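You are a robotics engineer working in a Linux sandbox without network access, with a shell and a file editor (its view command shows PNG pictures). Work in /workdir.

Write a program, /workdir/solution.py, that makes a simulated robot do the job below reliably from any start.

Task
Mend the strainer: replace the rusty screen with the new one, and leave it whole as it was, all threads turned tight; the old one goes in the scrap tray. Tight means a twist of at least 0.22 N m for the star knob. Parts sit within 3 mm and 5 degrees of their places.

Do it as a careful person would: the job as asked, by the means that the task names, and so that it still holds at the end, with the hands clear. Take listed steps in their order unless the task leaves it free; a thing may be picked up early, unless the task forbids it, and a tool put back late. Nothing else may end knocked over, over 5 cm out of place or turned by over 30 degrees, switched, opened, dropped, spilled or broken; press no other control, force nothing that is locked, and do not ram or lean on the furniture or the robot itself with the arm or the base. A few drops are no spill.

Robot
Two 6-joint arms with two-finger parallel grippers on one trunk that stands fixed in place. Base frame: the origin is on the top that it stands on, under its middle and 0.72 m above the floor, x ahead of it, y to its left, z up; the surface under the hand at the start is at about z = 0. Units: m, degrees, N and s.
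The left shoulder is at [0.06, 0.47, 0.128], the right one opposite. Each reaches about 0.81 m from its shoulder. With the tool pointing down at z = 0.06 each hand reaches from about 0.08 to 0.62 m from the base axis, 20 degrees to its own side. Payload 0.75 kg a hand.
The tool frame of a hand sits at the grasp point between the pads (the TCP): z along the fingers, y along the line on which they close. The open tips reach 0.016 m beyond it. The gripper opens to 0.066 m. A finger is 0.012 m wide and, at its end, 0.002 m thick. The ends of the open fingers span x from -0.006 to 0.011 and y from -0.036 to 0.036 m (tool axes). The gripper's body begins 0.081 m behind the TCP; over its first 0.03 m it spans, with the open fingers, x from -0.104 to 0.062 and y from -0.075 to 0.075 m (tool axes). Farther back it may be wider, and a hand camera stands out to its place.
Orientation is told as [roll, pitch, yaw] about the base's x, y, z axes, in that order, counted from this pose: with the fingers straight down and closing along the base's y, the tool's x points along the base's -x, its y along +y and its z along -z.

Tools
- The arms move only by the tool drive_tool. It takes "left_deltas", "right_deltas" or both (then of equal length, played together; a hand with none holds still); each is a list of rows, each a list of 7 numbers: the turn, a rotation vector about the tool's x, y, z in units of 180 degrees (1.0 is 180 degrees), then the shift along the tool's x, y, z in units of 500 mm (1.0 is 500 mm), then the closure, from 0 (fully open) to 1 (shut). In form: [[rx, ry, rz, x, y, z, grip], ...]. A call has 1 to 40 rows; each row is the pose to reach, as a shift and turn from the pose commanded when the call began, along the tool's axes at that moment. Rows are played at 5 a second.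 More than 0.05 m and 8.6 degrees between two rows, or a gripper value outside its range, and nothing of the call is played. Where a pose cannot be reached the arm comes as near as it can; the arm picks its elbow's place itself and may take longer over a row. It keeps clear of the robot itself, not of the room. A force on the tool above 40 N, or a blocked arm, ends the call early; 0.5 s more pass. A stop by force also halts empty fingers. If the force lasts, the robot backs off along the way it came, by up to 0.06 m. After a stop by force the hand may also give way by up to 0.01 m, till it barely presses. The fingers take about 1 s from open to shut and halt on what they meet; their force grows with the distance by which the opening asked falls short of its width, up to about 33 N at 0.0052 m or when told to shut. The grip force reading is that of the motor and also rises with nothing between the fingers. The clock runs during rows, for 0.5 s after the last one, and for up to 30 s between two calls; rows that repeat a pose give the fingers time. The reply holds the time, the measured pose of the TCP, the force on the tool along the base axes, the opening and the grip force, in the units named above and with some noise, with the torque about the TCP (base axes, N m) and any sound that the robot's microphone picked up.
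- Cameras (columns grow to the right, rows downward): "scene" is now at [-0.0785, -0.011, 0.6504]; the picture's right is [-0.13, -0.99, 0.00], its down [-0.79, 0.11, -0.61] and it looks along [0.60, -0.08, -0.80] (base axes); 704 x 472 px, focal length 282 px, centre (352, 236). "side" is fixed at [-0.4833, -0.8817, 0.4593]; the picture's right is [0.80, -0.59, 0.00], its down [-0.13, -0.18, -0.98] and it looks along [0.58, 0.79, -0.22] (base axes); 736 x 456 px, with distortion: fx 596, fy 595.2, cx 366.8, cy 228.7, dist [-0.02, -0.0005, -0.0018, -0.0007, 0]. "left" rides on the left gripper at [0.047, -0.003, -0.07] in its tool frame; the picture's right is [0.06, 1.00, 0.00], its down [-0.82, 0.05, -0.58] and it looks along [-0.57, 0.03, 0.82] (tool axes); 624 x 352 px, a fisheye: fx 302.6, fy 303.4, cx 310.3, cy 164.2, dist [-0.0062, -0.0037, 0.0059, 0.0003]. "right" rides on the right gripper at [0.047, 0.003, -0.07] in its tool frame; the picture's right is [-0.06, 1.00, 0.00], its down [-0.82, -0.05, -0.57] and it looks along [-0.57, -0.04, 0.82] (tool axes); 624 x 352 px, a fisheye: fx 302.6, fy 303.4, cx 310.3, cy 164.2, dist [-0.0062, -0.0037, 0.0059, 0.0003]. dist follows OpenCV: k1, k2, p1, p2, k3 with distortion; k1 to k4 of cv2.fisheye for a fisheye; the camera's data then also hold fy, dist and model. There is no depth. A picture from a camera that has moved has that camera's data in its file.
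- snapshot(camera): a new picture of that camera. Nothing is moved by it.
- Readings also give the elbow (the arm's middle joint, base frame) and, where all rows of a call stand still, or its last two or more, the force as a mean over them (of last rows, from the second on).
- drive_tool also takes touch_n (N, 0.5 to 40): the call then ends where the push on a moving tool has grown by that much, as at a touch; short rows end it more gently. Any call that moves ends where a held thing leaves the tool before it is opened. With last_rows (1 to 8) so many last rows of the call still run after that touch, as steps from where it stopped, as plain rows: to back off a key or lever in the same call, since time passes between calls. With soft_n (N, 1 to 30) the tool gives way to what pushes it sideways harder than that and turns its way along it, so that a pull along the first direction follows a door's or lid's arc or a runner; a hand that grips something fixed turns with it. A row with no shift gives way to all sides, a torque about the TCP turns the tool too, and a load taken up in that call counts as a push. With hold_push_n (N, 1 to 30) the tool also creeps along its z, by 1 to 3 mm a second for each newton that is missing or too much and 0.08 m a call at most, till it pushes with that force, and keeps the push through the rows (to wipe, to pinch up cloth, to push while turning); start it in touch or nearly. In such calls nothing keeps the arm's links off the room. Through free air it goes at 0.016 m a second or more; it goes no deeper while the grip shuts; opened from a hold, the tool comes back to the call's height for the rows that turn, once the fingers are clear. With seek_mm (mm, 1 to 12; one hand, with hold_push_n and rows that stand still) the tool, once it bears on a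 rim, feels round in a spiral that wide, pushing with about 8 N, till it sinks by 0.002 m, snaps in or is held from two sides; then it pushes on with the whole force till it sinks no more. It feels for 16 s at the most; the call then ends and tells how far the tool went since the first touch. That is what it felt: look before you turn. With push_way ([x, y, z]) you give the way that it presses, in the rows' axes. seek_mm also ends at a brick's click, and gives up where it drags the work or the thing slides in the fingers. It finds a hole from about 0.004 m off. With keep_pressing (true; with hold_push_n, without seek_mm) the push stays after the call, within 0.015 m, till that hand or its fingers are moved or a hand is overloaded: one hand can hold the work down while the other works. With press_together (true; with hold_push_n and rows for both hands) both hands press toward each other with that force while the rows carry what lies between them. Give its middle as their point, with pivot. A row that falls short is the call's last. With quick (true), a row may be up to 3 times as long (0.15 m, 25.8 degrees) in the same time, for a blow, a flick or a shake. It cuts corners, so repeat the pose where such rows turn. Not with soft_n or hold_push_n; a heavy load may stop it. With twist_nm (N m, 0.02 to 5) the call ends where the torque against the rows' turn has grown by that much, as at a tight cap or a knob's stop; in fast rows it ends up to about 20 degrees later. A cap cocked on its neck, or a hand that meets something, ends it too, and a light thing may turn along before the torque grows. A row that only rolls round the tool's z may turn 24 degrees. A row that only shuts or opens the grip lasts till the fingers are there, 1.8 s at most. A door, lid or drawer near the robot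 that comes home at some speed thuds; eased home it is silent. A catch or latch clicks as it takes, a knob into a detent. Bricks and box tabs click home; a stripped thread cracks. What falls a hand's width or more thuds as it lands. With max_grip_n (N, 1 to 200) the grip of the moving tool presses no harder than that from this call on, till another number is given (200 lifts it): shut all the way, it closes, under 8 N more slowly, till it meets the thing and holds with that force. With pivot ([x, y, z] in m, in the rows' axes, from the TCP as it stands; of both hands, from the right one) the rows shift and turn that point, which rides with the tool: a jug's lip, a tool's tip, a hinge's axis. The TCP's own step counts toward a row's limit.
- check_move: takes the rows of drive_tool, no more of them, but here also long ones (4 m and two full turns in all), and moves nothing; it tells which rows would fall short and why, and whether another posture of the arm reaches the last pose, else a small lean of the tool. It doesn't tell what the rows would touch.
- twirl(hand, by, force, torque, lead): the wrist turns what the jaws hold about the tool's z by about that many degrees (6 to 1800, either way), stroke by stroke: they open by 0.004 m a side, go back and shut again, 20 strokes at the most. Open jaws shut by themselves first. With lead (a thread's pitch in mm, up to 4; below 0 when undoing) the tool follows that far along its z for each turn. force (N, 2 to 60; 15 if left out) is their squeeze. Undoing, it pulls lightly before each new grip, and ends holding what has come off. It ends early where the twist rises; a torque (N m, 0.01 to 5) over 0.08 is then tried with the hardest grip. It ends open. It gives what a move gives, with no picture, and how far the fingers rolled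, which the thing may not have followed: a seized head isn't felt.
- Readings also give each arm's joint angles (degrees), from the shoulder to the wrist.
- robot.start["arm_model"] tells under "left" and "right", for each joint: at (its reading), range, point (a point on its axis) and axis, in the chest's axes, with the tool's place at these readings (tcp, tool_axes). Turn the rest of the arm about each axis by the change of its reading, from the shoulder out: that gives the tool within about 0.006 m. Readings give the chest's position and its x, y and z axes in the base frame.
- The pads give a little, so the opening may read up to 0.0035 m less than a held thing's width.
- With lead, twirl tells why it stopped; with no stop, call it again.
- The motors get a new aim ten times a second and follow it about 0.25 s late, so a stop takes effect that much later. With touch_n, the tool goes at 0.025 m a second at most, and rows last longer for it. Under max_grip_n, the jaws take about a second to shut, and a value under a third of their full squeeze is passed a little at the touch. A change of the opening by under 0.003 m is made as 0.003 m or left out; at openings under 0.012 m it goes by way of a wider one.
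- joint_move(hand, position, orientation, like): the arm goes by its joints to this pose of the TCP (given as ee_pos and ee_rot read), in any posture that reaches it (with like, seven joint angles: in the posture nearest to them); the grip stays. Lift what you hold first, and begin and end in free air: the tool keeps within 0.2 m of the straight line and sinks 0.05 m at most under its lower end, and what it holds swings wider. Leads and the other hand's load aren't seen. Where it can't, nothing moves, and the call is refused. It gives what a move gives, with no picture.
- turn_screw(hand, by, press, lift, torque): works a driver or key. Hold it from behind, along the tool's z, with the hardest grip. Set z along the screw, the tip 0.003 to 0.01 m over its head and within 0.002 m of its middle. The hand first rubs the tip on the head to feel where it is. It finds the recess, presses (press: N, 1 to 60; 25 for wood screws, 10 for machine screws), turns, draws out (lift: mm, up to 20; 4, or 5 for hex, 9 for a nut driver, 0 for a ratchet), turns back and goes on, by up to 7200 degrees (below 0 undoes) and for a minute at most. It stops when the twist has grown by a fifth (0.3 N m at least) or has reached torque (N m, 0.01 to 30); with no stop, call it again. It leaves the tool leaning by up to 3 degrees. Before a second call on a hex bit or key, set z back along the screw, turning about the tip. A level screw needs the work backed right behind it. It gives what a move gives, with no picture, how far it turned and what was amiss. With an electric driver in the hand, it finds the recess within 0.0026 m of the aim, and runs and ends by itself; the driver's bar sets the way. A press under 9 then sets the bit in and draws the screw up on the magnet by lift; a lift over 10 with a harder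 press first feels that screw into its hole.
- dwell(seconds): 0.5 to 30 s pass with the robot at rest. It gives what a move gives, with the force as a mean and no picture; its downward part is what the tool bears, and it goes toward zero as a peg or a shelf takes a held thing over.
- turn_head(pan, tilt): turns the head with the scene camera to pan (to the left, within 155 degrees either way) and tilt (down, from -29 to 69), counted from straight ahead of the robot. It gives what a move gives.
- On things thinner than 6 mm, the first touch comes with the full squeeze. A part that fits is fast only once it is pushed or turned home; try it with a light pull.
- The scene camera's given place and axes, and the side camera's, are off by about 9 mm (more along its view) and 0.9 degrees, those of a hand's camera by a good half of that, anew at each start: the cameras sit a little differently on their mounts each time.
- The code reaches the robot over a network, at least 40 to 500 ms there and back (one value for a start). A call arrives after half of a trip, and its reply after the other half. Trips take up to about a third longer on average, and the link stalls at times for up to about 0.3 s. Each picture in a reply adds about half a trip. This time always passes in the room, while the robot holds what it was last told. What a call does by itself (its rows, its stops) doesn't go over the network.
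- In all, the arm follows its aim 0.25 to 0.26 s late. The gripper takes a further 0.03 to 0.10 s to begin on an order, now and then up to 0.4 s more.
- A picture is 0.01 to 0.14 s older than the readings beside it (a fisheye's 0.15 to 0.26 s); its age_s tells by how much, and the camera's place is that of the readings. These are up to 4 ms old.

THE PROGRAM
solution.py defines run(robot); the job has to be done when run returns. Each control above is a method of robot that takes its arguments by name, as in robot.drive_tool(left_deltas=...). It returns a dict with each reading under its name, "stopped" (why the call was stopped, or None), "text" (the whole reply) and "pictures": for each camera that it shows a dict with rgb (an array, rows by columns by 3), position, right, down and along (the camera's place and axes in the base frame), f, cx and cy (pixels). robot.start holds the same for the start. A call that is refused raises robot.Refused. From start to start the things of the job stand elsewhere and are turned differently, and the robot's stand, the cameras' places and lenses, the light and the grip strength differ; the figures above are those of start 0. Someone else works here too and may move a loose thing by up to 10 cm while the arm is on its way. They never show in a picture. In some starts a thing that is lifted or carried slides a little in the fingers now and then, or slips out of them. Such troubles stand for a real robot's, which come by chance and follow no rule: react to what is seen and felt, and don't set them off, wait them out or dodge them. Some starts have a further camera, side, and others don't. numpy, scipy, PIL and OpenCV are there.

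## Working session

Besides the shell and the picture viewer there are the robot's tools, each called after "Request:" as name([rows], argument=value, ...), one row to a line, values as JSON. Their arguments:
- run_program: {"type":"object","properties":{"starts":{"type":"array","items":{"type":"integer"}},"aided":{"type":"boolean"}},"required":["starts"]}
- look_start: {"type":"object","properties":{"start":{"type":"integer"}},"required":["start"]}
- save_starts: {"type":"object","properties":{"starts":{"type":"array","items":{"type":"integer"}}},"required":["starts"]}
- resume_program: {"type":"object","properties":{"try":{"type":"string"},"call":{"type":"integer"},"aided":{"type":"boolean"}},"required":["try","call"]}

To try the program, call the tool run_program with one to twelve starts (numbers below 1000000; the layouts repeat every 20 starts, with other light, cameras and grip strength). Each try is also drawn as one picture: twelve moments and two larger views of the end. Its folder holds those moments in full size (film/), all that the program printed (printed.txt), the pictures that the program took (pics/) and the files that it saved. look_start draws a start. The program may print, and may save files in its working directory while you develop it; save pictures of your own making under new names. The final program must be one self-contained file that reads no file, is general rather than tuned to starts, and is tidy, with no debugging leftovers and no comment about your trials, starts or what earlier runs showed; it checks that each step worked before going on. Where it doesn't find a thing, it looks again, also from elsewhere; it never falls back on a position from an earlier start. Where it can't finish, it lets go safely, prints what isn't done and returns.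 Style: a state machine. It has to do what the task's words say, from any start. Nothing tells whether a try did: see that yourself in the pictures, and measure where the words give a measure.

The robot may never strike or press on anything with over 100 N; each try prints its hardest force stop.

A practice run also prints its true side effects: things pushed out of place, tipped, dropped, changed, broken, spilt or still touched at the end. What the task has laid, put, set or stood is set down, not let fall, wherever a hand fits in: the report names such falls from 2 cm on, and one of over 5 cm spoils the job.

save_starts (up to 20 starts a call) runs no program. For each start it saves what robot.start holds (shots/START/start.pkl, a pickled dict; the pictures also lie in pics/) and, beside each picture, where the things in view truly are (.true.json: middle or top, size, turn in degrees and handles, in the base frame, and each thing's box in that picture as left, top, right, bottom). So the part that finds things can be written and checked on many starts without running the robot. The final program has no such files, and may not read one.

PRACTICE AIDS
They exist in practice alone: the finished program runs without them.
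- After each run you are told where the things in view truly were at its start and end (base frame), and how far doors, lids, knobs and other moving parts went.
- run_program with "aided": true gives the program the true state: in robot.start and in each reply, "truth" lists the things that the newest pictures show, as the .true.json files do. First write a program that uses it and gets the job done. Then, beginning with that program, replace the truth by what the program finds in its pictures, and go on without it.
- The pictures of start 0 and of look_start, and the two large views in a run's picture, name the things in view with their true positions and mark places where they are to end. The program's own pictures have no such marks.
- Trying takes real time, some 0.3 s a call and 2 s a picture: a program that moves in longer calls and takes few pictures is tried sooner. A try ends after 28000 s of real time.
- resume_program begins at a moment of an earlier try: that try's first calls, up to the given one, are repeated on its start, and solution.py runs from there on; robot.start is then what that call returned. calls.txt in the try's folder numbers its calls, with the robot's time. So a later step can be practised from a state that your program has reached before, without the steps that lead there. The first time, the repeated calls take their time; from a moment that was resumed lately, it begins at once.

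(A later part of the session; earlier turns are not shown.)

```bash
cd /workdir; cat mk.sh; wc -l src/* dev/*.py; cat src/a_geometry.py src/b_solids.py src/c_parts.py
```

```text
#!/bin/bash
# usage: mk.sh [experiment.py]
cd /workdir
if [ -n "$1" ]; then cat src/[a-z]_*.py dev/hook.py $1 > solution.py; else cat src/[a-z]_*.py > solution.py; fi
cat src/[a-z]_*.py dev/hook.py > dev/lib.py
python3 -c "import ast;ast.parse(open('solution.py').read())"
    82 src/a_geometry.py
   108 src/b_solids.py
    38 src/c_parts.py
   212 src/d_vision.py
   240 src/e_arm.py
    39 dev/ba.py
    34 dev/base.py
    14 dev/e1.py
    20 dev/e10.py
    25 dev/e11.py
    21 dev/e12.py
    70 dev/e13.py
   125 dev/e14.py
    19 dev/e2.py
    24 dev/e3.py
    23 dev/e4.py
    19 dev/e5.py
    13 dev/e6.py
    21 dev/e7.py
    33 dev/e8.py
    53 dev/e9.py
    28 dev/geo.py
    35 dev/hook.py
    31 dev/kin.py
   715 dev/lib.py
   116 dev/model.py
    18 dev/mont.py
    26 dev/off.py
    12 dev/t1.py
    65 dev/t10.py
    13 dev/t11.py
    19 dev/t12.py
    18 dev/t13.py
    12 dev/t14.py
     4 dev/t15.py
     7 dev/t16.py
    14 dev/t17.py
    10 dev/t18.py
    18 dev/t2.py
    46 dev/t3.py
    12 dev/t4.py
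    10 dev/t5.py
    15 dev/t6.py
    12 dev/t7.py
    20 dev/t8.py
     7 dev/t9.py
    45 dev/vis.py
    41 dev/x1.py
  2602 total
import cv2
import numpy as np
from numpy.linalg import inv, norm
from scipy.spatial.transform import Rotation

# ---------------------------------------------------------------- poses

MM = 0.001
EYE = np.eye(4)
POINTING_DOWN = np.diag([-1.0, 1.0, -1.0])


def pose(rotation, position):
    matrix = np.eye(4)
    matrix[:3, :3], matrix[:3, 3] = rotation, position
    return matrix


def shift(x=0.0, y=0.0, z=0.0):
    return pose(np.eye(3), [x, y, z])


def turn(axis, degrees):
    return pose(Rotation.from_euler(axis, degrees, degrees=True).as_matrix(), np.zeros(3))


def from_vector(vector):
    """The pose of a rotation vector followed by a position."""
    return pose(Rotation.from_rotvec(vector[:3]).as_matrix(), vector[3:])


def to_vector(matrix):
    return np.r_[Rotation.from_matrix(matrix[:3, :3]).as_rotvec(), matrix[:3, 3]]


def from_axes(axes, position):
    u, _, vt = np.linalg.svd(np.array(axes, float).T)
    return pose(u @ vt, position)


def apply(matrix, points):
    return np.asarray(points) @ matrix[:3, :3].T + matrix[:3, 3]


def above(position, yaw):
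    """A tool pose with the fingers straight down."""
    return shift(*position) @ turn("z", yaw) @ pose(POINTING_DOWN, np.zeros(3))


def raised(matrix, height):
    return shift(z=height) @ matrix


def heading(matrix):
    """The yaw of a part or a tool in degrees, read from its y axis."""
    return np.degrees(np.arctan2(-matrix[0, 1], matrix[1, 1]))


def lean(matrix):
    """The angle in degrees between a pose's z axis and straight up."""
    return np.degrees(np.arccos(np.clip(matrix[2, 2], -1, 1)))


def wrap(angle, period=360.0):
    return (angle + period / 2) % period - period / 2


def between(start, end, share):
    swing = Rotation.from_matrix(start[:3, :3].T @ end[:3, :3]).as_rotvec()
    return pose(start[:3, :3] @ Rotation.from_rotvec(swing * share).as_matrix(),
                start[:3, 3] + share * (end[:3, 3] - start[:3, 3]))


def sigmas(degrees, millimetres):
    return np.r_[np.radians(np.broadcast_to(degrees, 3)), np.broadcast_to(millimetres, 3) * MM]


def jacobian(function, size):
    base = function(np.zeros(size))
    return base, np.stack([(function(step) - base) / 1e-6 for step in 1e-6 * np.eye(size)], -1)


# ---------------------------------------------------------------- solids

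# How a surface looks. No edge next to a VAGUE surface is used.
GREY, BLUE, WARM, DARK, VAGUE = range(5)


def line(start, end, count):
    """Points along a segment, and its direction at each."""
    start, end = np.asarray(start, float), np.asarray(end, float)
    share = (np.arange(count)[:, None] + 0.5) / count
    return start + share * (end - start), np.tile((end - start) / norm(end - start), (count, 1))


def joined(pieces):
    return tuple(np.concatenate(column) for column in zip(*pieces))


class Prism:
    """A convex outline (anticlockwise, mm) drawn out along z."""

    def __init__(self, outline, low, high, look, place=EYE, density=4):
        self.look, self.place = look, place
        corners, low, high = np.asarray(outline) * MM, low * MM, high * MM
        following = np.roll(corners, -1, 0)
        outward = (following - corners)[:, ::-1] * [1, -1]
        self.normals = np.vstack([np.c_[outward, np.zeros(len(corners))], [0, 0, 1], [0, 0, -1]])
        self.offsets = np.r_[(outward * corners).sum(1), high, -low]
        self.samples = joined([piece for a, b in zip(corners, following) for piece in (
            line([*a, low], [*b, low], density), line([*a, high], [*b, high], density),
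            line([*a, low], [*a, high], max(1, density // 3)))])

    def edges(self, eye):
        return self.samples

    def hit(self, eye, rays):
        slope = rays @ self.normals.T
        reach = (self.offsets - self.normals @ eye) / np.where(slope == 0, 1e-15, slope)
        near, far = np.where(slope < 0, reach, 0).max(1), np.where(slope >= 0, reach, np.inf).min(1)
        return np.where(near < far, near, np.inf)


class Tube:
    """A cylinder along z (mm), hollow where it has a bore."""

    def __init__(self, radius, low, high, look, place=EYE, bore=0.0, density=32):
        self.radius, self.low, self.high, self.bore = radius * MM, low * MM, high * MM, bore * MM
        self.look, self.place, self.density = look, place, density
        angle = (np.arange(density) + 0.5) * 2 * np.pi / density
        circle = np.c_[np.cos(angle), np.sin(angle), 0 * angle]
        self.rims = [(circle * r + [0, 0, z], np.cross([0, 0, 1], circle))
                     for r in (self.radius, self.bore) if r for z in (self.low, self.high)]

    def edges(self, eye):
        spread = np.arccos(self.radius / max(self.radius, norm(eye[:2])))
        flanks = [self.radius * np.array([np.cos(angle), np.sin(angle)])
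                  for angle in np.arctan2(eye[1], eye[0]) + np.array([-spread, spread])]
        return joined(self.rims + [line([*xy, self.low], [*xy, self.high], max(2, self.density // 4))
                                   for xy in flanks])

    def hit(self, eye, rays):
        a, b = (rays[:, :2] ** 2).sum(1) + 1e-15, rays[:, :2] @ eye[:2]

        def span(radius):
            root = np.sqrt(np.maximum(b * b - a * (eye[:2] @ eye[:2] - radius ** 2), 0))
            return (-b - root) / a, (-b + root) / a

        rise = np.where(rays[:, 2] == 0, 1e-15, rays[:, 2])
        low, high = (self.low - eye[2]) / rise, (self.high - eye[2]) / rise
        enter, leave = span(self.radius)
        near = np.maximum(np.maximum(np.minimum(low, high), enter), 0)
        far = np.minimum(np.maximum(low, high), leave)
        if self.bore:
            enter, leave = span(self.bore)
            near = np.where((near > enter) & (near < leave), leave, near)
        return np.where(near < far, near, np.inf)


def rectangle(x, y, y_low=None):
    y_low = -y if y_low is None else y_low
    return [(-x, y_low), (x, y_low), (x, y), (-x, y)]


def hexagon(radius):
    return [(radius * np.cos(angle), radius * np.sin(angle)) for angle in np.arange(6) * np.pi / 3]


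def placed(solids, where=EYE):
    return [(solid, where @ solid.place) for solid in solids]


def cast(scene, eye, rays):
    """The distance to, and the look of, what each ray meets first."""
    depth, look = np.full(len(rays), np.inf), np.full(len(rays), GREY)
    for solid, where in scene:
        reach = solid.hit((eye - where[:3, 3]) @ where[:3, :3], rays @ where[:3, :3])
        look[reach < depth] = solid.look
        depth = np.minimum(depth, reach)
    return depth, look


def edge_samples(scene, eye):
    pieces = []
    for solid, where in scene:
        points, directions = solid.edges((eye - where[:3, 3]) @ where[:3, :3])
        pieces.append((apply(where, points), directions @ where[:3, :3].T))
    return joined(pieces)


# ---------------------------------------------------------------- the strainer and its parts

STUD_Y = 0.056


def strainer_body():
    solids = [Prism(rectangle(44.2, 58.9), 0.5, 10.3, BLUE, density=20), Tube(25, 10, 45, BLUE, density=4),
              Tube(39.7, 44.7, 62.4, BLUE, bore=34, density=72), Tube(35, 44.7, 55, BLUE, density=4),
              Tube(34.5, 55, 62.5, VAGUE, density=4)]
    for side in (turn("z", 0), turn("z", 180)):
        pipe = side @ shift(z=0.0302) @ turn("x", -90)
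        solids += [Prism(hexagon(7.15), 10.3, 13.9, GREY, side @ shift(x, 0.048), 2) for x in (-0.0338, 0.0338)]
        solids += [Tube(18.15, 20, 62, BLUE, pipe), Tube(13.5, 62, 112, GREY, pipe),
                   Prism(hexagon(20.85), 85.15, 104.6, WARM, pipe, 6),
                   Prism(rectangle(10.9, 67, 36), 43, 54.8, BLUE, side, 6),
                   Tube(8.5, 54.8, 93, VAGUE, side @ shift(y=STUD_Y), density=4),
                   Tube(4.5, 93, 124, VAGUE, side @ shift(y=STUD_Y), density=4)]
    return solids


BODY = strainer_body()
COVER = [Tube(33.5, 0, 10.5, VAGUE, density=4), Tube(22.5, 10, 37, VAGUE, density=4)]
BAR = [Prism(rectangle(13, 72.5), -0.5, 14.5, VAGUE, density=1)]
KNOB = [Tube(6.28, 10, 23, WARM, density=20), Tube(12, 0, 22.8, GREY, density=4), Tube(19, 0, 22.5, VAGUE, density=4)]


def finger_edges(width):
    """Points on the fingers' outline in the tool frame, with directions that keep the finger on one side."""
    pieces = []
    for side in (-1, 1):
        near, far, root, corner, back = (np.array([x, side * (width / 2 / MM + y), z]) * MM for x, y, z in (
            (4.87, 0, 16), (-1.19, 0, 16), (-15.51, 3.92, -25), (8.68, 2.08, 16), (13.99, 13.2, -10)))
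        for a, b, count in ((back, corner, 16), (near, far, 8), (far, root, 24)):
            points, directions = line(a + (b - a) / 10, b - (b - a) / 10, count)
            pieces.append((points, directions * side))
    return joined(pieces)
```

```bash
cd /workdir; cat src/d_vision.py
```

```text
# ---------------------------------------------------------------- pictures

HUE_OF_LOOK = np.array([0.0, 0.3, -0.45, 0.0, 0.0])


class View:
    """A picture with its lens and its camera's pose."""

    def __init__(self, picture, camera):
        self.camera, self.rgb = camera, picture["rgb"]
        self.focal = np.array([picture["f"], picture.get("fy", picture["f"])])
        self.centre = np.array([picture["cx"], picture["cy"]])
        self.fisheye = np.r_[picture["dist"][::-1], 1] if picture.get("model") == "fisheye" else None
        self.blocked = np.zeros(self.rgb.shape[:2], np.uint8)
        image = cv2.GaussianBlur(self.rgb.astype(np.float32), (0, 0), 0.6) + 3
        lit = image[::4, ::4].reshape(-1, 3)
        lit = lit[(lit[:, 1] >= np.percentile(lit[:, 1], 45)) & (lit[:, 2] >= 0.85 * lit[:, 0])]
        self.image = image / np.median(lit / lit[:, 1:2], axis=0).astype(np.float32)

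    def project(self, points, camera=None):
        camera = self.camera if camera is None else camera
        local = (np.asarray(points) - camera[:3, 3]) @ camera[:3, :3]
        if self.fisheye is None:
            return self.centre + self.focal * local[..., :2] / np.maximum(local[..., 2:], 1e-3)
        radius = norm(local[..., :2], axis=-1, keepdims=True) + 1e-12
        angle = np.arctan2(radius, local[..., 2:])
        return self.centre + self.focal * local[..., :2] / radius * angle * np.polyval(self.fisheye, angle ** 2)

    def rays(self, pixels):
        flat = (np.asarray(pixels, float) - self.centre) / self.focal
        radius = norm(flat, axis=-1, keepdims=True) + 1e-12
        angle = np.arctan(radius)
        if self.fisheye is not None:
            for _ in range(5):
                angle = radius / np.polyval(self.fisheye, angle ** 2)
        return np.concatenate([flat / radius * np.sin(angle), np.cos(angle)], -1) @ self.camera[:3, :3].T

    def at_height(self, pixels, height):
        rays, eye = self.rays(pixels), self.camera[:3, 3]
        return eye + rays * (height - eye[2]) / np.minimum(rays[..., 2:], -1e-3)

    def shows(self, pixels, margin=4):
        rows, columns = self.blocked.shape
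        inside = ((pixels > margin) & (pixels < np.array([columns, rows]) - 1 - margin)).all(-1)
        index = np.where(inside[..., None], pixels, 0).round().astype(int)
        return inside & (self.blocked[index[..., 1], index[..., 0]] == 0)

    def sample(self, pixels):
        pixels = pixels.astype(np.float32)
        return cv2.remap(self.image, pixels[..., 0], pixels[..., 1], cv2.INTER_LINEAR,
                         borderMode=cv2.BORDER_REPLICATE)

    def block_fingers(self, tool, width):
        for side in (-1, 1):
            for hull in ([(-1.5, 0, 16.3), (9, 0, 16.3), (9, 2.3, 16.3), (-27, 7, -58), (16, 18, -18), (16, 0, -18)],
                         [(-27, 7, -58), (16, 0, -18), (24, 0, -45), (28, 45, -30), (-20, 80, -60), (18, 45, -15)]):
                corners = np.array([(x, side * (width / 2 / MM + y), z) for x, y, z in hull]) * MM
                dense = np.vstack([line(a, b, 8)[0] for i, a in enumerate(corners) for b in corners[:i]] + [corners])
                pixels = self.project(apply(tool, dense)).round().astype(np.int32)
                cv2.fillConvexPoly(self.blocked, cv2.convexHull(pixels), 1)
        self.blocked = cv2.dilate(self.blocked, np.ones((7, 7), np.uint8))

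    def normals(self, points, directions):
        pixels = self.project(points)
        along = self.project(points + 1e-4 * directions) - pixels
        return pixels, along[:, ::-1] * [-1, 1] / (norm(along, axis=1, keepdims=True) + 1e-12)

    def outline(self, target, scene):
        """The target's edge points that can be seen between two different looks."""
        eye, scene = self.camera[:3, 3], target + scene
        points, directions = edge_samples(target, eye)
        keep = np.flatnonzero(self.shows(self.project(points)))
        distance = norm(points[keep] - eye, axis=1)
        keep = keep[cast(scene, eye, (points[keep] - eye) / distance[:, None])[0] > distance - MM]
        points = points[keep]
        pixels, normals = self.normals(points, directions[keep])
        probes = pixels + np.array([-2, -0.15, 0.15, 2])[:, None, None] * normals
        a, b, c, d = cast(scene, eye, self.rays(probes.reshape(-1, 2)))[1].reshape(4, -1)
        keep = (a == b) & (c == d) & (b != c) & (b != VAGUE) & (c != VAGUE)
        return points[keep], pixels[keep], normals[keep], b[keep], c[keep]

    def find_edges(self, pixels, normals, before, after, reach):
        """How far along each normal the look turns from before to after, and where it does at all."""
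        side = 4
        steps, rows = np.arange(-reach - 2, reach + 2.01, 0.5), np.arange(len(pixels))
        colour = self.sample(pixels[:, None] + steps[:, None] * normals[:, None])
        light, hue = colour[..., 0] + colour[..., 2], hue_of(colour)
        first, second = HUE_OF_LOOK[before][:, None], HUE_OF_LOOK[after][:, None]
        by_hue, brighter = first != second, np.where(before == DARK, 1, -1)[:, None]
        signal = np.where(by_hue, (hue - first) / np.where(by_hue, second - first, 1), np.log(light) * brighter)
        low, high = signal[:, :-2 * side], signal[:, 2 * side:]
        misfit = (0.7 * np.maximum(0, low - 0.3) + 0.7 * np.maximum(0, 0.6 - high)
                  + np.maximum(0, -0.4 - low) * (first == 0) + np.maximum(0, high - 1.4) * (second == 0))
        score = np.where(by_hue, np.minimum(high, 1.2) - np.maximum(low, -0.2) - misfit, np.minimum(high - low, 1))
        steep = np.minimum(signal[:, side + 1:1 - side] - signal[:, side - 1:-1 - side], 0.6)
        best = np.argmax(score + 0.5 * steep - 0.25 * np.abs(steps[side:-side]) / reach, axis=1)
        window = rows[:, None], best[:, None] + np.arange(2 * side + 1)
        hue, light = hue[window], light[window]
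        ends = light[:, [0, -1]]
        half_hue = (hue[:, [0, -1]] * ends).sum(1, keepdims=True) / ends.sum(1, keepdims=True)
        level = np.where(by_hue, (hue - half_hue) * np.sign(second - first),
                         (light - ends.mean(1, keepdims=True)) * brighter)
        crossing = (level[:, :-1] <= 0) & (level[:, 1:] > 0)
        at = np.argmax(crossing * (10 - np.abs(np.arange(2 * side) - side + 0.5)), axis=1)
        found = crossing[rows, at] & (score[rows, best] > np.where(by_hue[:, 0], 0.3, 0.15))
        share = level[rows, at] / np.where(found, level[rows, at] - level[rows, at + 1], 1)
        return steps[best + at] + 0.5 * share, found


def hue_of(colour):
    """Blue against warm, whatever the shading."""
    return (colour[..., 2] - colour[..., 0]) / (colour[..., 2] + colour[..., 0])


class Fit:
    """A pose fitted to edges: what the edges tell of it, and how many of them agree."""

    def __init__(self, where, information=None, agreeing=0, expected=0):
        self.where, self.information = where, np.zeros((6, 6)) if information is None else information
        self.agreeing, self.share = agreeing, agreeing / max(expected, 1)


def fit_pose(start, edges_at, moved, spread, reaches, prior=None):
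    """Fit a pose to a picture's edges.

    edges_at(pose) gives the view and its outline; moved(view, pose, points, step) gives the pixels
    to which a small step of the pose takes the outline's points. The prior holds with that spread.
    """
    where, prior, result = start, start if prior is None else prior, Fit(start)
    stiffness = np.diag(1 / spread ** 2)
    for reach in reaches:
        view, (points, pixels, normals, before, after) = edges_at(where)
        if len(points) < 6:
            return Fit(where)
        offsets, found = view.find_edges(pixels, normals, before, after, reach)
        _, slopes = jacobian(lambda step: (moved(view, where, points, step) * normals).sum(1), 6)
        step, scale = np.zeros(6), reach / 2
        for _ in range(3):
            weights = found / (1 + ((offsets - slopes @ step) / scale) ** 2) / max(0.5, reach / 4) ** 2
            information = slopes.T @ (slopes * weights[:, None])
            step = np.linalg.solve(information + stiffness,
                                   slopes.T @ (weights * offsets) + stiffness @ to_vector(inv(where) @ prior))
            scale = max(0.4, scale * 0.6)
        where = where @ from_vector(step)
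        result = Fit(where, information, int((found & (np.abs(offsets - slopes @ step) < 0.8)).sum()), len(points))
    return result


def camera_moved(view, camera, points, step):
    return view.project(points, camera @ from_vector(step))


def part_moved(view, where, points, step):
    return view.project(apply(where @ from_vector(step) @ inv(where), points))


def fit_camera(view, target, scene, spread, reaches, prior=None):
    def edges_at(camera):
        view.camera = camera
        return view, view.outline(target, scene)

    fit = fit_pose(view.camera, edges_at, camera_moved, spread, reaches, prior)
    view.camera = fit.where
    return fit


def fit_part(view, solids, start, scene, spread, reaches, prior=None):
    return fit_pose(start, lambda where: (view, view.outline(placed(solids, where), scene)),
                    part_moved, spread, reaches, prior)


def fit_mount(view, width, told):
    """The hand camera's pose in the tool frame, from the outline of the fingers."""
    points, directions = finger_edges(width)

    def edges_at(mount):
        view.camera = mount
        return view, (points, *view.normals(points, directions),
                      np.full(len(points), DARK), np.full(len(points), GREY))

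    guesses = np.stack(np.meshgrid(*(np.arange(-r, r + 0.1, s) for r, s in ((11, 1), (11, 1), (22, 2)))), -1)
    guesses = guesses.reshape(-1, 3) * MM
    _, (_, _, normals, _, _) = edges_at(told)
    pixels = view.project(points[::2] - (guesses @ told[:3, :3].T)[:, None])
    inside, outside = (np.log(view.sample(pixels + s * normals[::2])[..., 1]) for s in (-2.5, 2.5))
    start = told @ shift(*guesses[np.argmax(np.clip(outside - inside, -0.2, 0.5).mean(1))])
    return fit_pose(start, edges_at, camera_moved, sigmas(0.5, 6), (6, 4, 3, 2, 2), told)


def hue_match(view, scene, search):
    """The shift in pixels at which the scene's blue and warm surfaces best match the picture, and how well."""
    rows, columns = view.blocked.shape
    grid = np.stack(np.meshgrid(np.arange(1.5, columns - 2, 4), np.arange(1.5, rows - 2, 4)), -1)
    look = cast(scene, view.camera[:3, 3], view.rays(grid.reshape(-1, 2)))[1].reshape(grid.shape[:2])
    model = np.sign(HUE_OF_LOOK[look]).astype(np.float32)
    hue = hue_of(view.image)
    seen = (np.clip((hue - 0.12) / 0.1, 0, 1) - np.clip((-hue - 0.2) / 0.15, 0, 1)) * (view.blocked == 0)
    seen = cv2.resize(seen.astype(np.float32), model.shape[::-1], interpolation=cv2.INTER_AREA)
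    pad = search // 4
    score = cv2.matchTemplate(cv2.copyMakeBorder(seen, pad, pad, pad, pad, cv2.BORDER_CONSTANT), model, cv2.TM_CCORR)
    _, best, _, at = cv2.minMaxLoc(score)
    return 4.0 * (np.array(at) - pad), best / max(1.0, np.abs(model).sum())


def aim_roughly(view, scene, landmark, search):
    """Turn a view's camera so that the scene falls roughly where the picture has it."""
    pixel = view.project(landmark)
    expected, seen = view.rays(pixel), view.rays(pixel + hue_match(view, scene, search)[0])
    view.camera = pose(Rotation.from_rotvec(np.cross(seen, expected)).as_matrix() @ view.camera[:3, :3],
                       view.camera[:3, 3])
```

```bash
cd /workdir; cat src/e_arm.py; cat dev/hook.py dev/off.py dev/mont.py
```

```text
# ---------------------------------------------------------------- the arms

OPEN_WIDTH = 0.066
JOINTS = [0, 1, 3, 4, 5, 6]
DEAD_BAND = np.radians([0.14, 1.1, 0.3, 0.08, 0.2, 0.15])
RUN_UP = np.radians([0.2, 0.6, 0.6, 0.3, 0.5, 0.3])


class Trouble(Exception):
    """A step has not worked."""


def camera_pose(picture):
    return from_axes([picture["right"], picture["down"], picture["along"]], picture["position"])


class Chain:
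    """The kinematics of one arm, as its readings tell them."""

    def __init__(self, start, side):
        model, chest = start["arm_model"][side], from_axes(start["chest axes"], start["chest position"])
        self.zero, self.limits = (np.radians(np.array(model[key])[JOINTS]) for key in ("at", "range"))
        axes = np.array(model["axis"])[JOINTS] @ chest[:3, :3].T
        self.axes, self.pivots = axes / norm(axes, axis=1, keepdims=True), apply(chest, model["point"])[JOINTS]
        self.home = chest @ from_axes(model["tool_axes"], model["tcp"])

    def forward(self, joints):
        """The tool's pose, and the place and axis of each joint."""
        where, pivots, axes = EYE, np.zeros((6, 3)), np.zeros((6, 3))
        for i, rotation in enumerate(Rotation.from_rotvec(self.axes * (joints - self.zero)[:, None]).as_matrix()):
            pivots[i], axes[i] = apply(where, self.pivots[i]), where[:3, :3] @ self.axes[i]
            where = where @ pose(rotation, self.pivots[i] - rotation @ self.pivots[i])
        return where @ self.home, pivots, axes

    def allows(self, joints):
        return ((joints > self.limits[:, 0] + 0.03) & (joints < self.limits[:, 1] - 0.03)).all()

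    def inverse(self, target, joints):
        """The joints that reach a pose, starting from the given ones, or None."""
        for _ in range(30):
            where, pivots, axes = self.forward(joints)
            error = np.r_[target[:3, 3] - where[:3, 3],
                          Rotation.from_matrix(target[:3, :3] @ where[:3, :3].T).as_rotvec()]
            if np.abs(error).max() < 1e-5:
                return joints
            slopes = np.vstack([np.cross(axes, where[:3, 3] - pivots).T, axes.T])
            step = np.linalg.solve(slopes.T @ slopes + 1e-6 * np.eye(6), slopes.T @ error)
            joints = joints + step * min(1.0, 0.4 / np.abs(step).max())
        return None


class Arm:
    """One arm, moved in the strainer's frame.

    Its true pose differs from its readings by joint offsets, the place of its base and the mount of its
    camera. These are fitted to every picture that it takes of the strainer.
    """

    SPREAD = np.r_[np.radians([1, 1, 1.5, 3, 3, 3]), sigmas([0.2, 0.2, 2], [15, 15, 4]), sigmas(0.5, 6)]

    def __init__(self, robot, side, base):
        self.robot, self.side, self.chain = robot, side, Chain(robot.start, side)
        self.base_guess, self.errors, self.nudge, self.sightings = base, np.zeros(18), EYE, []
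        self.closure, self.mount_fit = 0.0, None
        self.read(robot.start)
        self.command, self.sag = self.read_pose, np.zeros(6)
        self.told_mount = inv(self.read_pose) @ camera_pose(robot.start["pictures"][side])

    def read(self, reply):
        self.reply, self.width = reply, reply[f"{self.side}_width"]
        rotation = Rotation.from_euler("xyz", reply[f"{self.side}_ee_rot"], degrees=True).as_matrix()
        self.read_pose = pose(rotation @ POINTING_DOWN, reply[f"{self.side}_ee_pos"])
        self.joints = np.radians(np.array(reply[f"{self.side}_joint angles"])[JOINTS])
        self.take_pose(self.read_pose)
        return reply

    def take_pose(self, read_pose):
        joints = self.chain.inverse(read_pose, self.joints)
        self.joints = self.joints if joints is None else joints

    # -- calibration

    def base(self, errors):
        return self.base_guess @ from_vector(errors[6:12])

    def model_tool(self, joints, errors):
        return self.base(errors) @ self.chain.forward(joints + errors[:6])[0]

    def model_mount(self, errors):
        return self.told_mount @ from_vector(errors[12:])

    @property
    def tool(self):
        return self.nudge @ self.model_tool(self.joints, self.errors)

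    @property
    def mount(self):
        return self.model_mount(self.errors)

    def joints_for(self, target, seed):
        joints = self.chain.inverse(inv(self.nudge @ self.base(self.errors)) @ target, seed + self.errors[:6])
        return None if joints is None else joints - self.errors[:6]

    def calibrate(self):
        def whitener(fit, noise):
            covariance = inv(fit.information + 1e-3 * np.eye(6)) * 4 + np.diag(noise ** 2)
            return np.linalg.cholesky(inv(covariance)).T

        seen = [(joints, inv(fit.where), whitener(fit, sigmas(0.05, 0.25))) for joints, fit in self.sightings[-24:]]
        mounted = whitener(self.mount_fit, sigmas(0.02, 0.05))

        def misfit(step):
            errors = self.errors + step
            mount = self.model_mount(errors)
            return np.concatenate([errors / self.SPREAD, mounted @ to_vector(inv(self.mount_fit.where) @ mount)] + [
                white @ to_vector(back @ self.model_tool(joints, errors) @ mount) for joints, back, white in seen])

        for _ in range(3 if len(seen) < 4 else 1):
            residuals, slopes = jacobian(misfit, 18)
            self.errors = self.errors - np.linalg.lstsq(slopes, residuals, rcond=None)[0]

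    def look(self):
        picture = self.robot.snapshot(camera=self.side)["pictures"][self.side]
        self.take_pose(camera_pose(picture) @ inv(self.told_mount))
        if self.mount_fit is None:
            fit = fit_mount(View(picture, EYE), self.width, self.told_mount)
            if fit.share < 0.6:
                raise Trouble("the fingers are not clear in the hand's picture")
            self.mount_fit = fit
            self.calibrate()
        view = View(picture, self.tool @ self.mount)
        view.block_fingers(self.tool, self.width)
        return view

    def sight(self, view, target, scene):
        """Correct the arm's pose by the strainer in a view. False where too little of it is seen."""
        expected = view.camera
        if len(self.sightings) < 2:
            aim_roughly(view, target + scene, [0, 0, 0.04], 64)
            fit = fit_camera(view, target, scene, sigmas(4, 15), (16, 12, 12, 8, 8, 6, 4, 3, 2, 2), expected)
        else:
            fit = fit_camera(view, target, scene, sigmas(1, 3), (8, 5, 3, 2, 2))
        if fit.agreeing < 30 or fit.share < 0.6:
            view.camera = expected
            return False
        self.sightings.append((self.joints, fit))
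        self.calibrate()
        modelled = self.model_tool(self.joints, self.errors) @ self.mount
        stiffness = np.diag(1 / sigmas(0.15, 0.6) ** 2)
        step = np.linalg.solve(fit.information + stiffness, fit.information @ to_vector(inv(modelled) @ fit.where))
        view.camera = modelled @ from_vector(step)
        self.nudge = view.camera @ inv(modelled)
        return True

    # -- motion

    def plan(self, targets, stride=0.03, swing=7.0):
        """The joints along straight lines through the targets."""
        path, here = [self.joints], self.tool
        for target in targets:
            change = to_vector(inv(here) @ target)
            count = int(np.ceil(max(norm(change[3:]) / stride, np.degrees(norm(change[:3])) / swing, 1e-6)))
            for i in range(1, count + 1):
                joints = self.joints_for(between(here, target, i / count), path[-1])
                if joints is None or not self.chain.allows(joints):
                    raise Trouble(f"the {self.side} arm cannot reach")
                path.append(joints)
            here = target
        return path[1:]

    def drive(self, poses, **options):
        """Command these poses in turn, given as the readings tell them."""
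        rows, previous = [], self.command
        for wanted in poses:
            change = to_vector(inv(previous) @ wanted)
            rolls = norm(np.delete(change, 2)) < 1e-6
            count = int(max(norm(change[3:]) / 0.045, np.degrees(norm(change[:3])) / (23 if rolls else 8.3))) + 1
            rows += [between(previous, wanted, i / count) for i in range(1, count + 1)]
            previous = wanted
        for first in range(0, len(rows), 40):
            deltas = [[*map(float, to_vector(inv(self.command) @ row) / np.repeat([np.pi, 0.5], 3)), self.closure]
                      for row in rows[first:first + 40]]
            self.read(self.robot.drive_tool(**{f"{self.side}_deltas": deltas}, **options))
            if self.reply["stopped"]:
                self.command = self.read_pose
                return False
            self.command = rows[first:first + 40][-1]
        return True

    @property
    def commanded(self):
        return self.chain.inverse(self.command, self.joints)

    def play(self, path, **options):
        return self.drive([self.chain.forward(joints)[0] for joints in path], **options)

    def follow(self, path, **options):
        """Run through joint positions, leading each joint by its friction."""
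        rows, previous = [], self.joints
        lead = np.clip((self.commanded - self.joints - self.sag) / DEAD_BAND, -1, 1)
        for joints in path:
            lead = np.clip(lead + (joints - previous) / np.radians(0.06), -1, 1)
            rows.append(joints + self.sag + lead * DEAD_BAND)
            previous = joints
        return self.play(rows + rows[-1:], **options)

    def move(self, *targets, stride=0.03, swing=7.0):
        """Move through free air, and learn how far each joint hangs off its command."""
        path = self.plan(targets, stride, swing)
        if not self.follow(path):
            raise Trouble(f"the {self.side} arm was stopped: {self.reply['stopped']}")
        self.sag += 0.5 * np.clip(path[-1] - self.joints, -DEAD_BAND - 0.005, DEAD_BAND + 0.005)

    def off(self, target, point=EYE):
        """How far a point that rides with the tool is from where the target pose has it."""
        return (self.tool @ point - target @ point)[:3, 3]

    def settle(self, target, within, point=EYE, tries=12):
        """Come to rest on a pose in free air. Every joint backs off and arrives from the same side each time."""
        goal = self.joints_for(target, self.joints)
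        way = np.where(self.joints_for(raised(target, -MM), goal) - goal < -2e-4, -1.0, 1.0)
        aim, back = goal + self.sag + way * DEAD_BAND, way * (2 * DEAD_BAND + RUN_UP)
        ease = way * DEAD_BAND * [1, 0, 0, 1, 0, 1]
        for attempt in range(tries):
            if not self.play([aim - share * back for share in (1, 1, 0.3, 0.15, 0.05, 0, 0)] + [aim - ease]):
                raise Trouble(f"the {self.side} arm was stopped: {self.reply['stopped']}")
            off = self.off(target, point)
            if norm(off[:2]) < within * (1 + attempt / tries) and abs(off[2]) < 2 * MM:
                break
            aim = aim + (goal - self.joints) * (0.9 if attempt < 2 else 0.5)
        self.sag = aim - goal - way * DEAD_BAND
        return attempt

    def nudge_by(self, steps, **options):
        """Shift and turn the command along the tool's own axes."""
        return self.drive([self.command @ step for step in steps], **options)

    def set_opening(self, width, **options):
        self.closure = float(np.clip(1 - width / OPEN_WIDTH, 0, 1))
        return self.nudge_by([EYE] * 3, **options)


# ---- dev hook
import pickle
np.set_printoptions(precision=2, suppress=True, linewidth=200)
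class Logged:
    def __init__(s, robot, replay=None, upto=0):
        s._r = robot; s.Refused = robot.Refused
        s.old = pickle.load(open(f'/workdir/runs/{replay}/log.pkl', 'rb'))[:upto + 1] if replay else [('start', {}, robot.start)]
        s.start = s.old[0][2]; s.log = s.old[:1]
    @property
    def live(s): return len(s.log) >= len(s.old)
    def __getattr__(s, name):
        def f(**kw):
            if not s.live:
                e = s.old[len(s.log)]; assert e[0] == name, (len(s.log), e[0], name)
                s.log.append(e); return e[2]
            out = getattr(s._r, name)(**kw); s.log.append((name, kw, out)); return out
        return f
    def save(s): pickle.dump(s.log, open('log.pkl', 'wb'))
def show(a, tag='', more=''):
    if not a.robot.live: return
    l = a.reply; h = a.side; T = a.tool
    print(len(a.robot.log) - 1, tag, (T[:3, 3] * 1000).round(1), 'tilt', np.degrees(T[:2, 2]).round(1), 'yaw', round(heading(T), 1), 'F', l[h + '_ft_force'], 'Tz', l[h + '_torque'][2], 'w', l[h + '_width'], l['stopped'] or '', extra(l), more)
def extra(reply):
    skip = ('left_', 'right_', 'chest', 'head', 'clock', 'left j', 'right j', 'stopped')
    return ' | '.join(x for x in reply['text'].split('\n') if not x.startswith(skip))
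def truth(reply, name):
    return [t for t in reply.get('truth', {}).get('things', []) if t['name'] == name] if isinstance(reply.get('truth'), dict) else [t for t in reply.get('truth', []) if t['name'] == name]
def tr(reply, name): return [(t['centre'], t['yaw'], t['tilt']) for t in truth(reply, name) if 'centre' in t]
def roll(a, yaw, step=20, **kw):
    d = heading(a.tool) - yaw
    d = d if abs(d) > 1e-3 else 1e-3
    n = int(np.ceil(abs(d) / step))
    return a.nudge_by([turn('z', d * (i + 1) / n) for i in range(n)], **kw)
import sys; sys.path.insert(0,'/workdir/dev')
from lib import *
from mont import mont
def views(run, centre=None, extra=lambda i: []):
    log=pickle.load(open(f'/workdir/runs/{run}/log.pkl','rb'))
    c=centre or truth(log[0][2],'strainer cover')[0]['centre']
    class R:
        start=log[0][2]; cur=None
        def snapshot(s,camera): return s.cur
    r=R(); arms={s:Arm(r,s,shift(-c[0],-c[1])) for s in ('left','right')}; out={}
    for i,(name,kw,o) in enumerate(log):
        if name=='snapshot':
            if kw['camera'] not in arms: continue
            a=arms[kw['camera']]; r.cur=o; v=a.look(); ok=a.sight(v,placed(BODY),extra(i))
            v.tool=a.tool; v.width=a.width; v.ok=ok; v.truth=o.get('truth'); out[i]=v
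        elif i:
            for a in arms.values(): a.read(o)
    return out
def draw(v,scene,scale=3,crop=None,hidden=False,dots=[]):
    im=cv2.resize(v.rgb[...,::-1],None,fx=scale,fy=scale,interpolation=cv2.INTER_CUBIC); eye=v.camera[:3,3]
    if scene:
        p,_=edge_samples(scene,eye); d=norm(p-eye,axis=1)
        if not hidden: p=p[cast(scene,eye,(p-eye)/d[:,None])[0]>d-MM]
        for u in v.project(p): cv2.circle(im,tuple(((u+.5)*scale-.5).round().astype(int).tolist()),1,(0,255,0),-1)
    for u in dots: cv2.circle(im,tuple(((u+.5)*scale-.5).round().astype(int).tolist()),1,(255,0,255),-1)
    return im if crop is None else im[crop[1]*scale:crop[3]*scale,crop[0]*scale:crop[2]*scale]
import sys,cv2,numpy as np,glob
def mont(files,out,cols=2,scale=1.0,crop=None):
    ims=[]
    for f in files:
        im=cv2.imread(f) if isinstance(f,str) else f
        if crop: im=im[crop[1]:crop[3],crop[0]:crop[2]]
        im=cv2.resize(im,None,fx=scale,fy=scale,interpolation=cv2.INTER_CUBIC if scale>=1 else cv2.INTER_AREA)
        if isinstance(f,str): cv2.putText(im,f.split('/')[-1][:-4],(4,14),0,0.45,(0,255,255),1)
        ims.append(im)
    H=max(i.shape[0] for i in ims);W=max(i.shape[1] for i in ims)
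    ims=[cv2.copyMakeBorder(i,0,H-i.shape[0],0,W-i.shape[1],0) for i in ims]
    while len(ims)%cols: ims.append(np.zeros_like(ims[0]))
    cv2.imwrite(out,np.vstack([np.hstack(ims[i:i+cols]) for i in range(0,len(ims),cols)]))
if __name__=='__main__':
    out,cols,scale=sys.argv[1],int(sys.argv[2]),float(sys.argv[3])
    rest=sys.argv[4:];crop=None
    if ',' in rest[0] and '/' not in rest[0]: crop=[int(x) for x in rest[0].split(',')];rest=rest[1:]
    mont(rest,out,cols,scale,crop)
```

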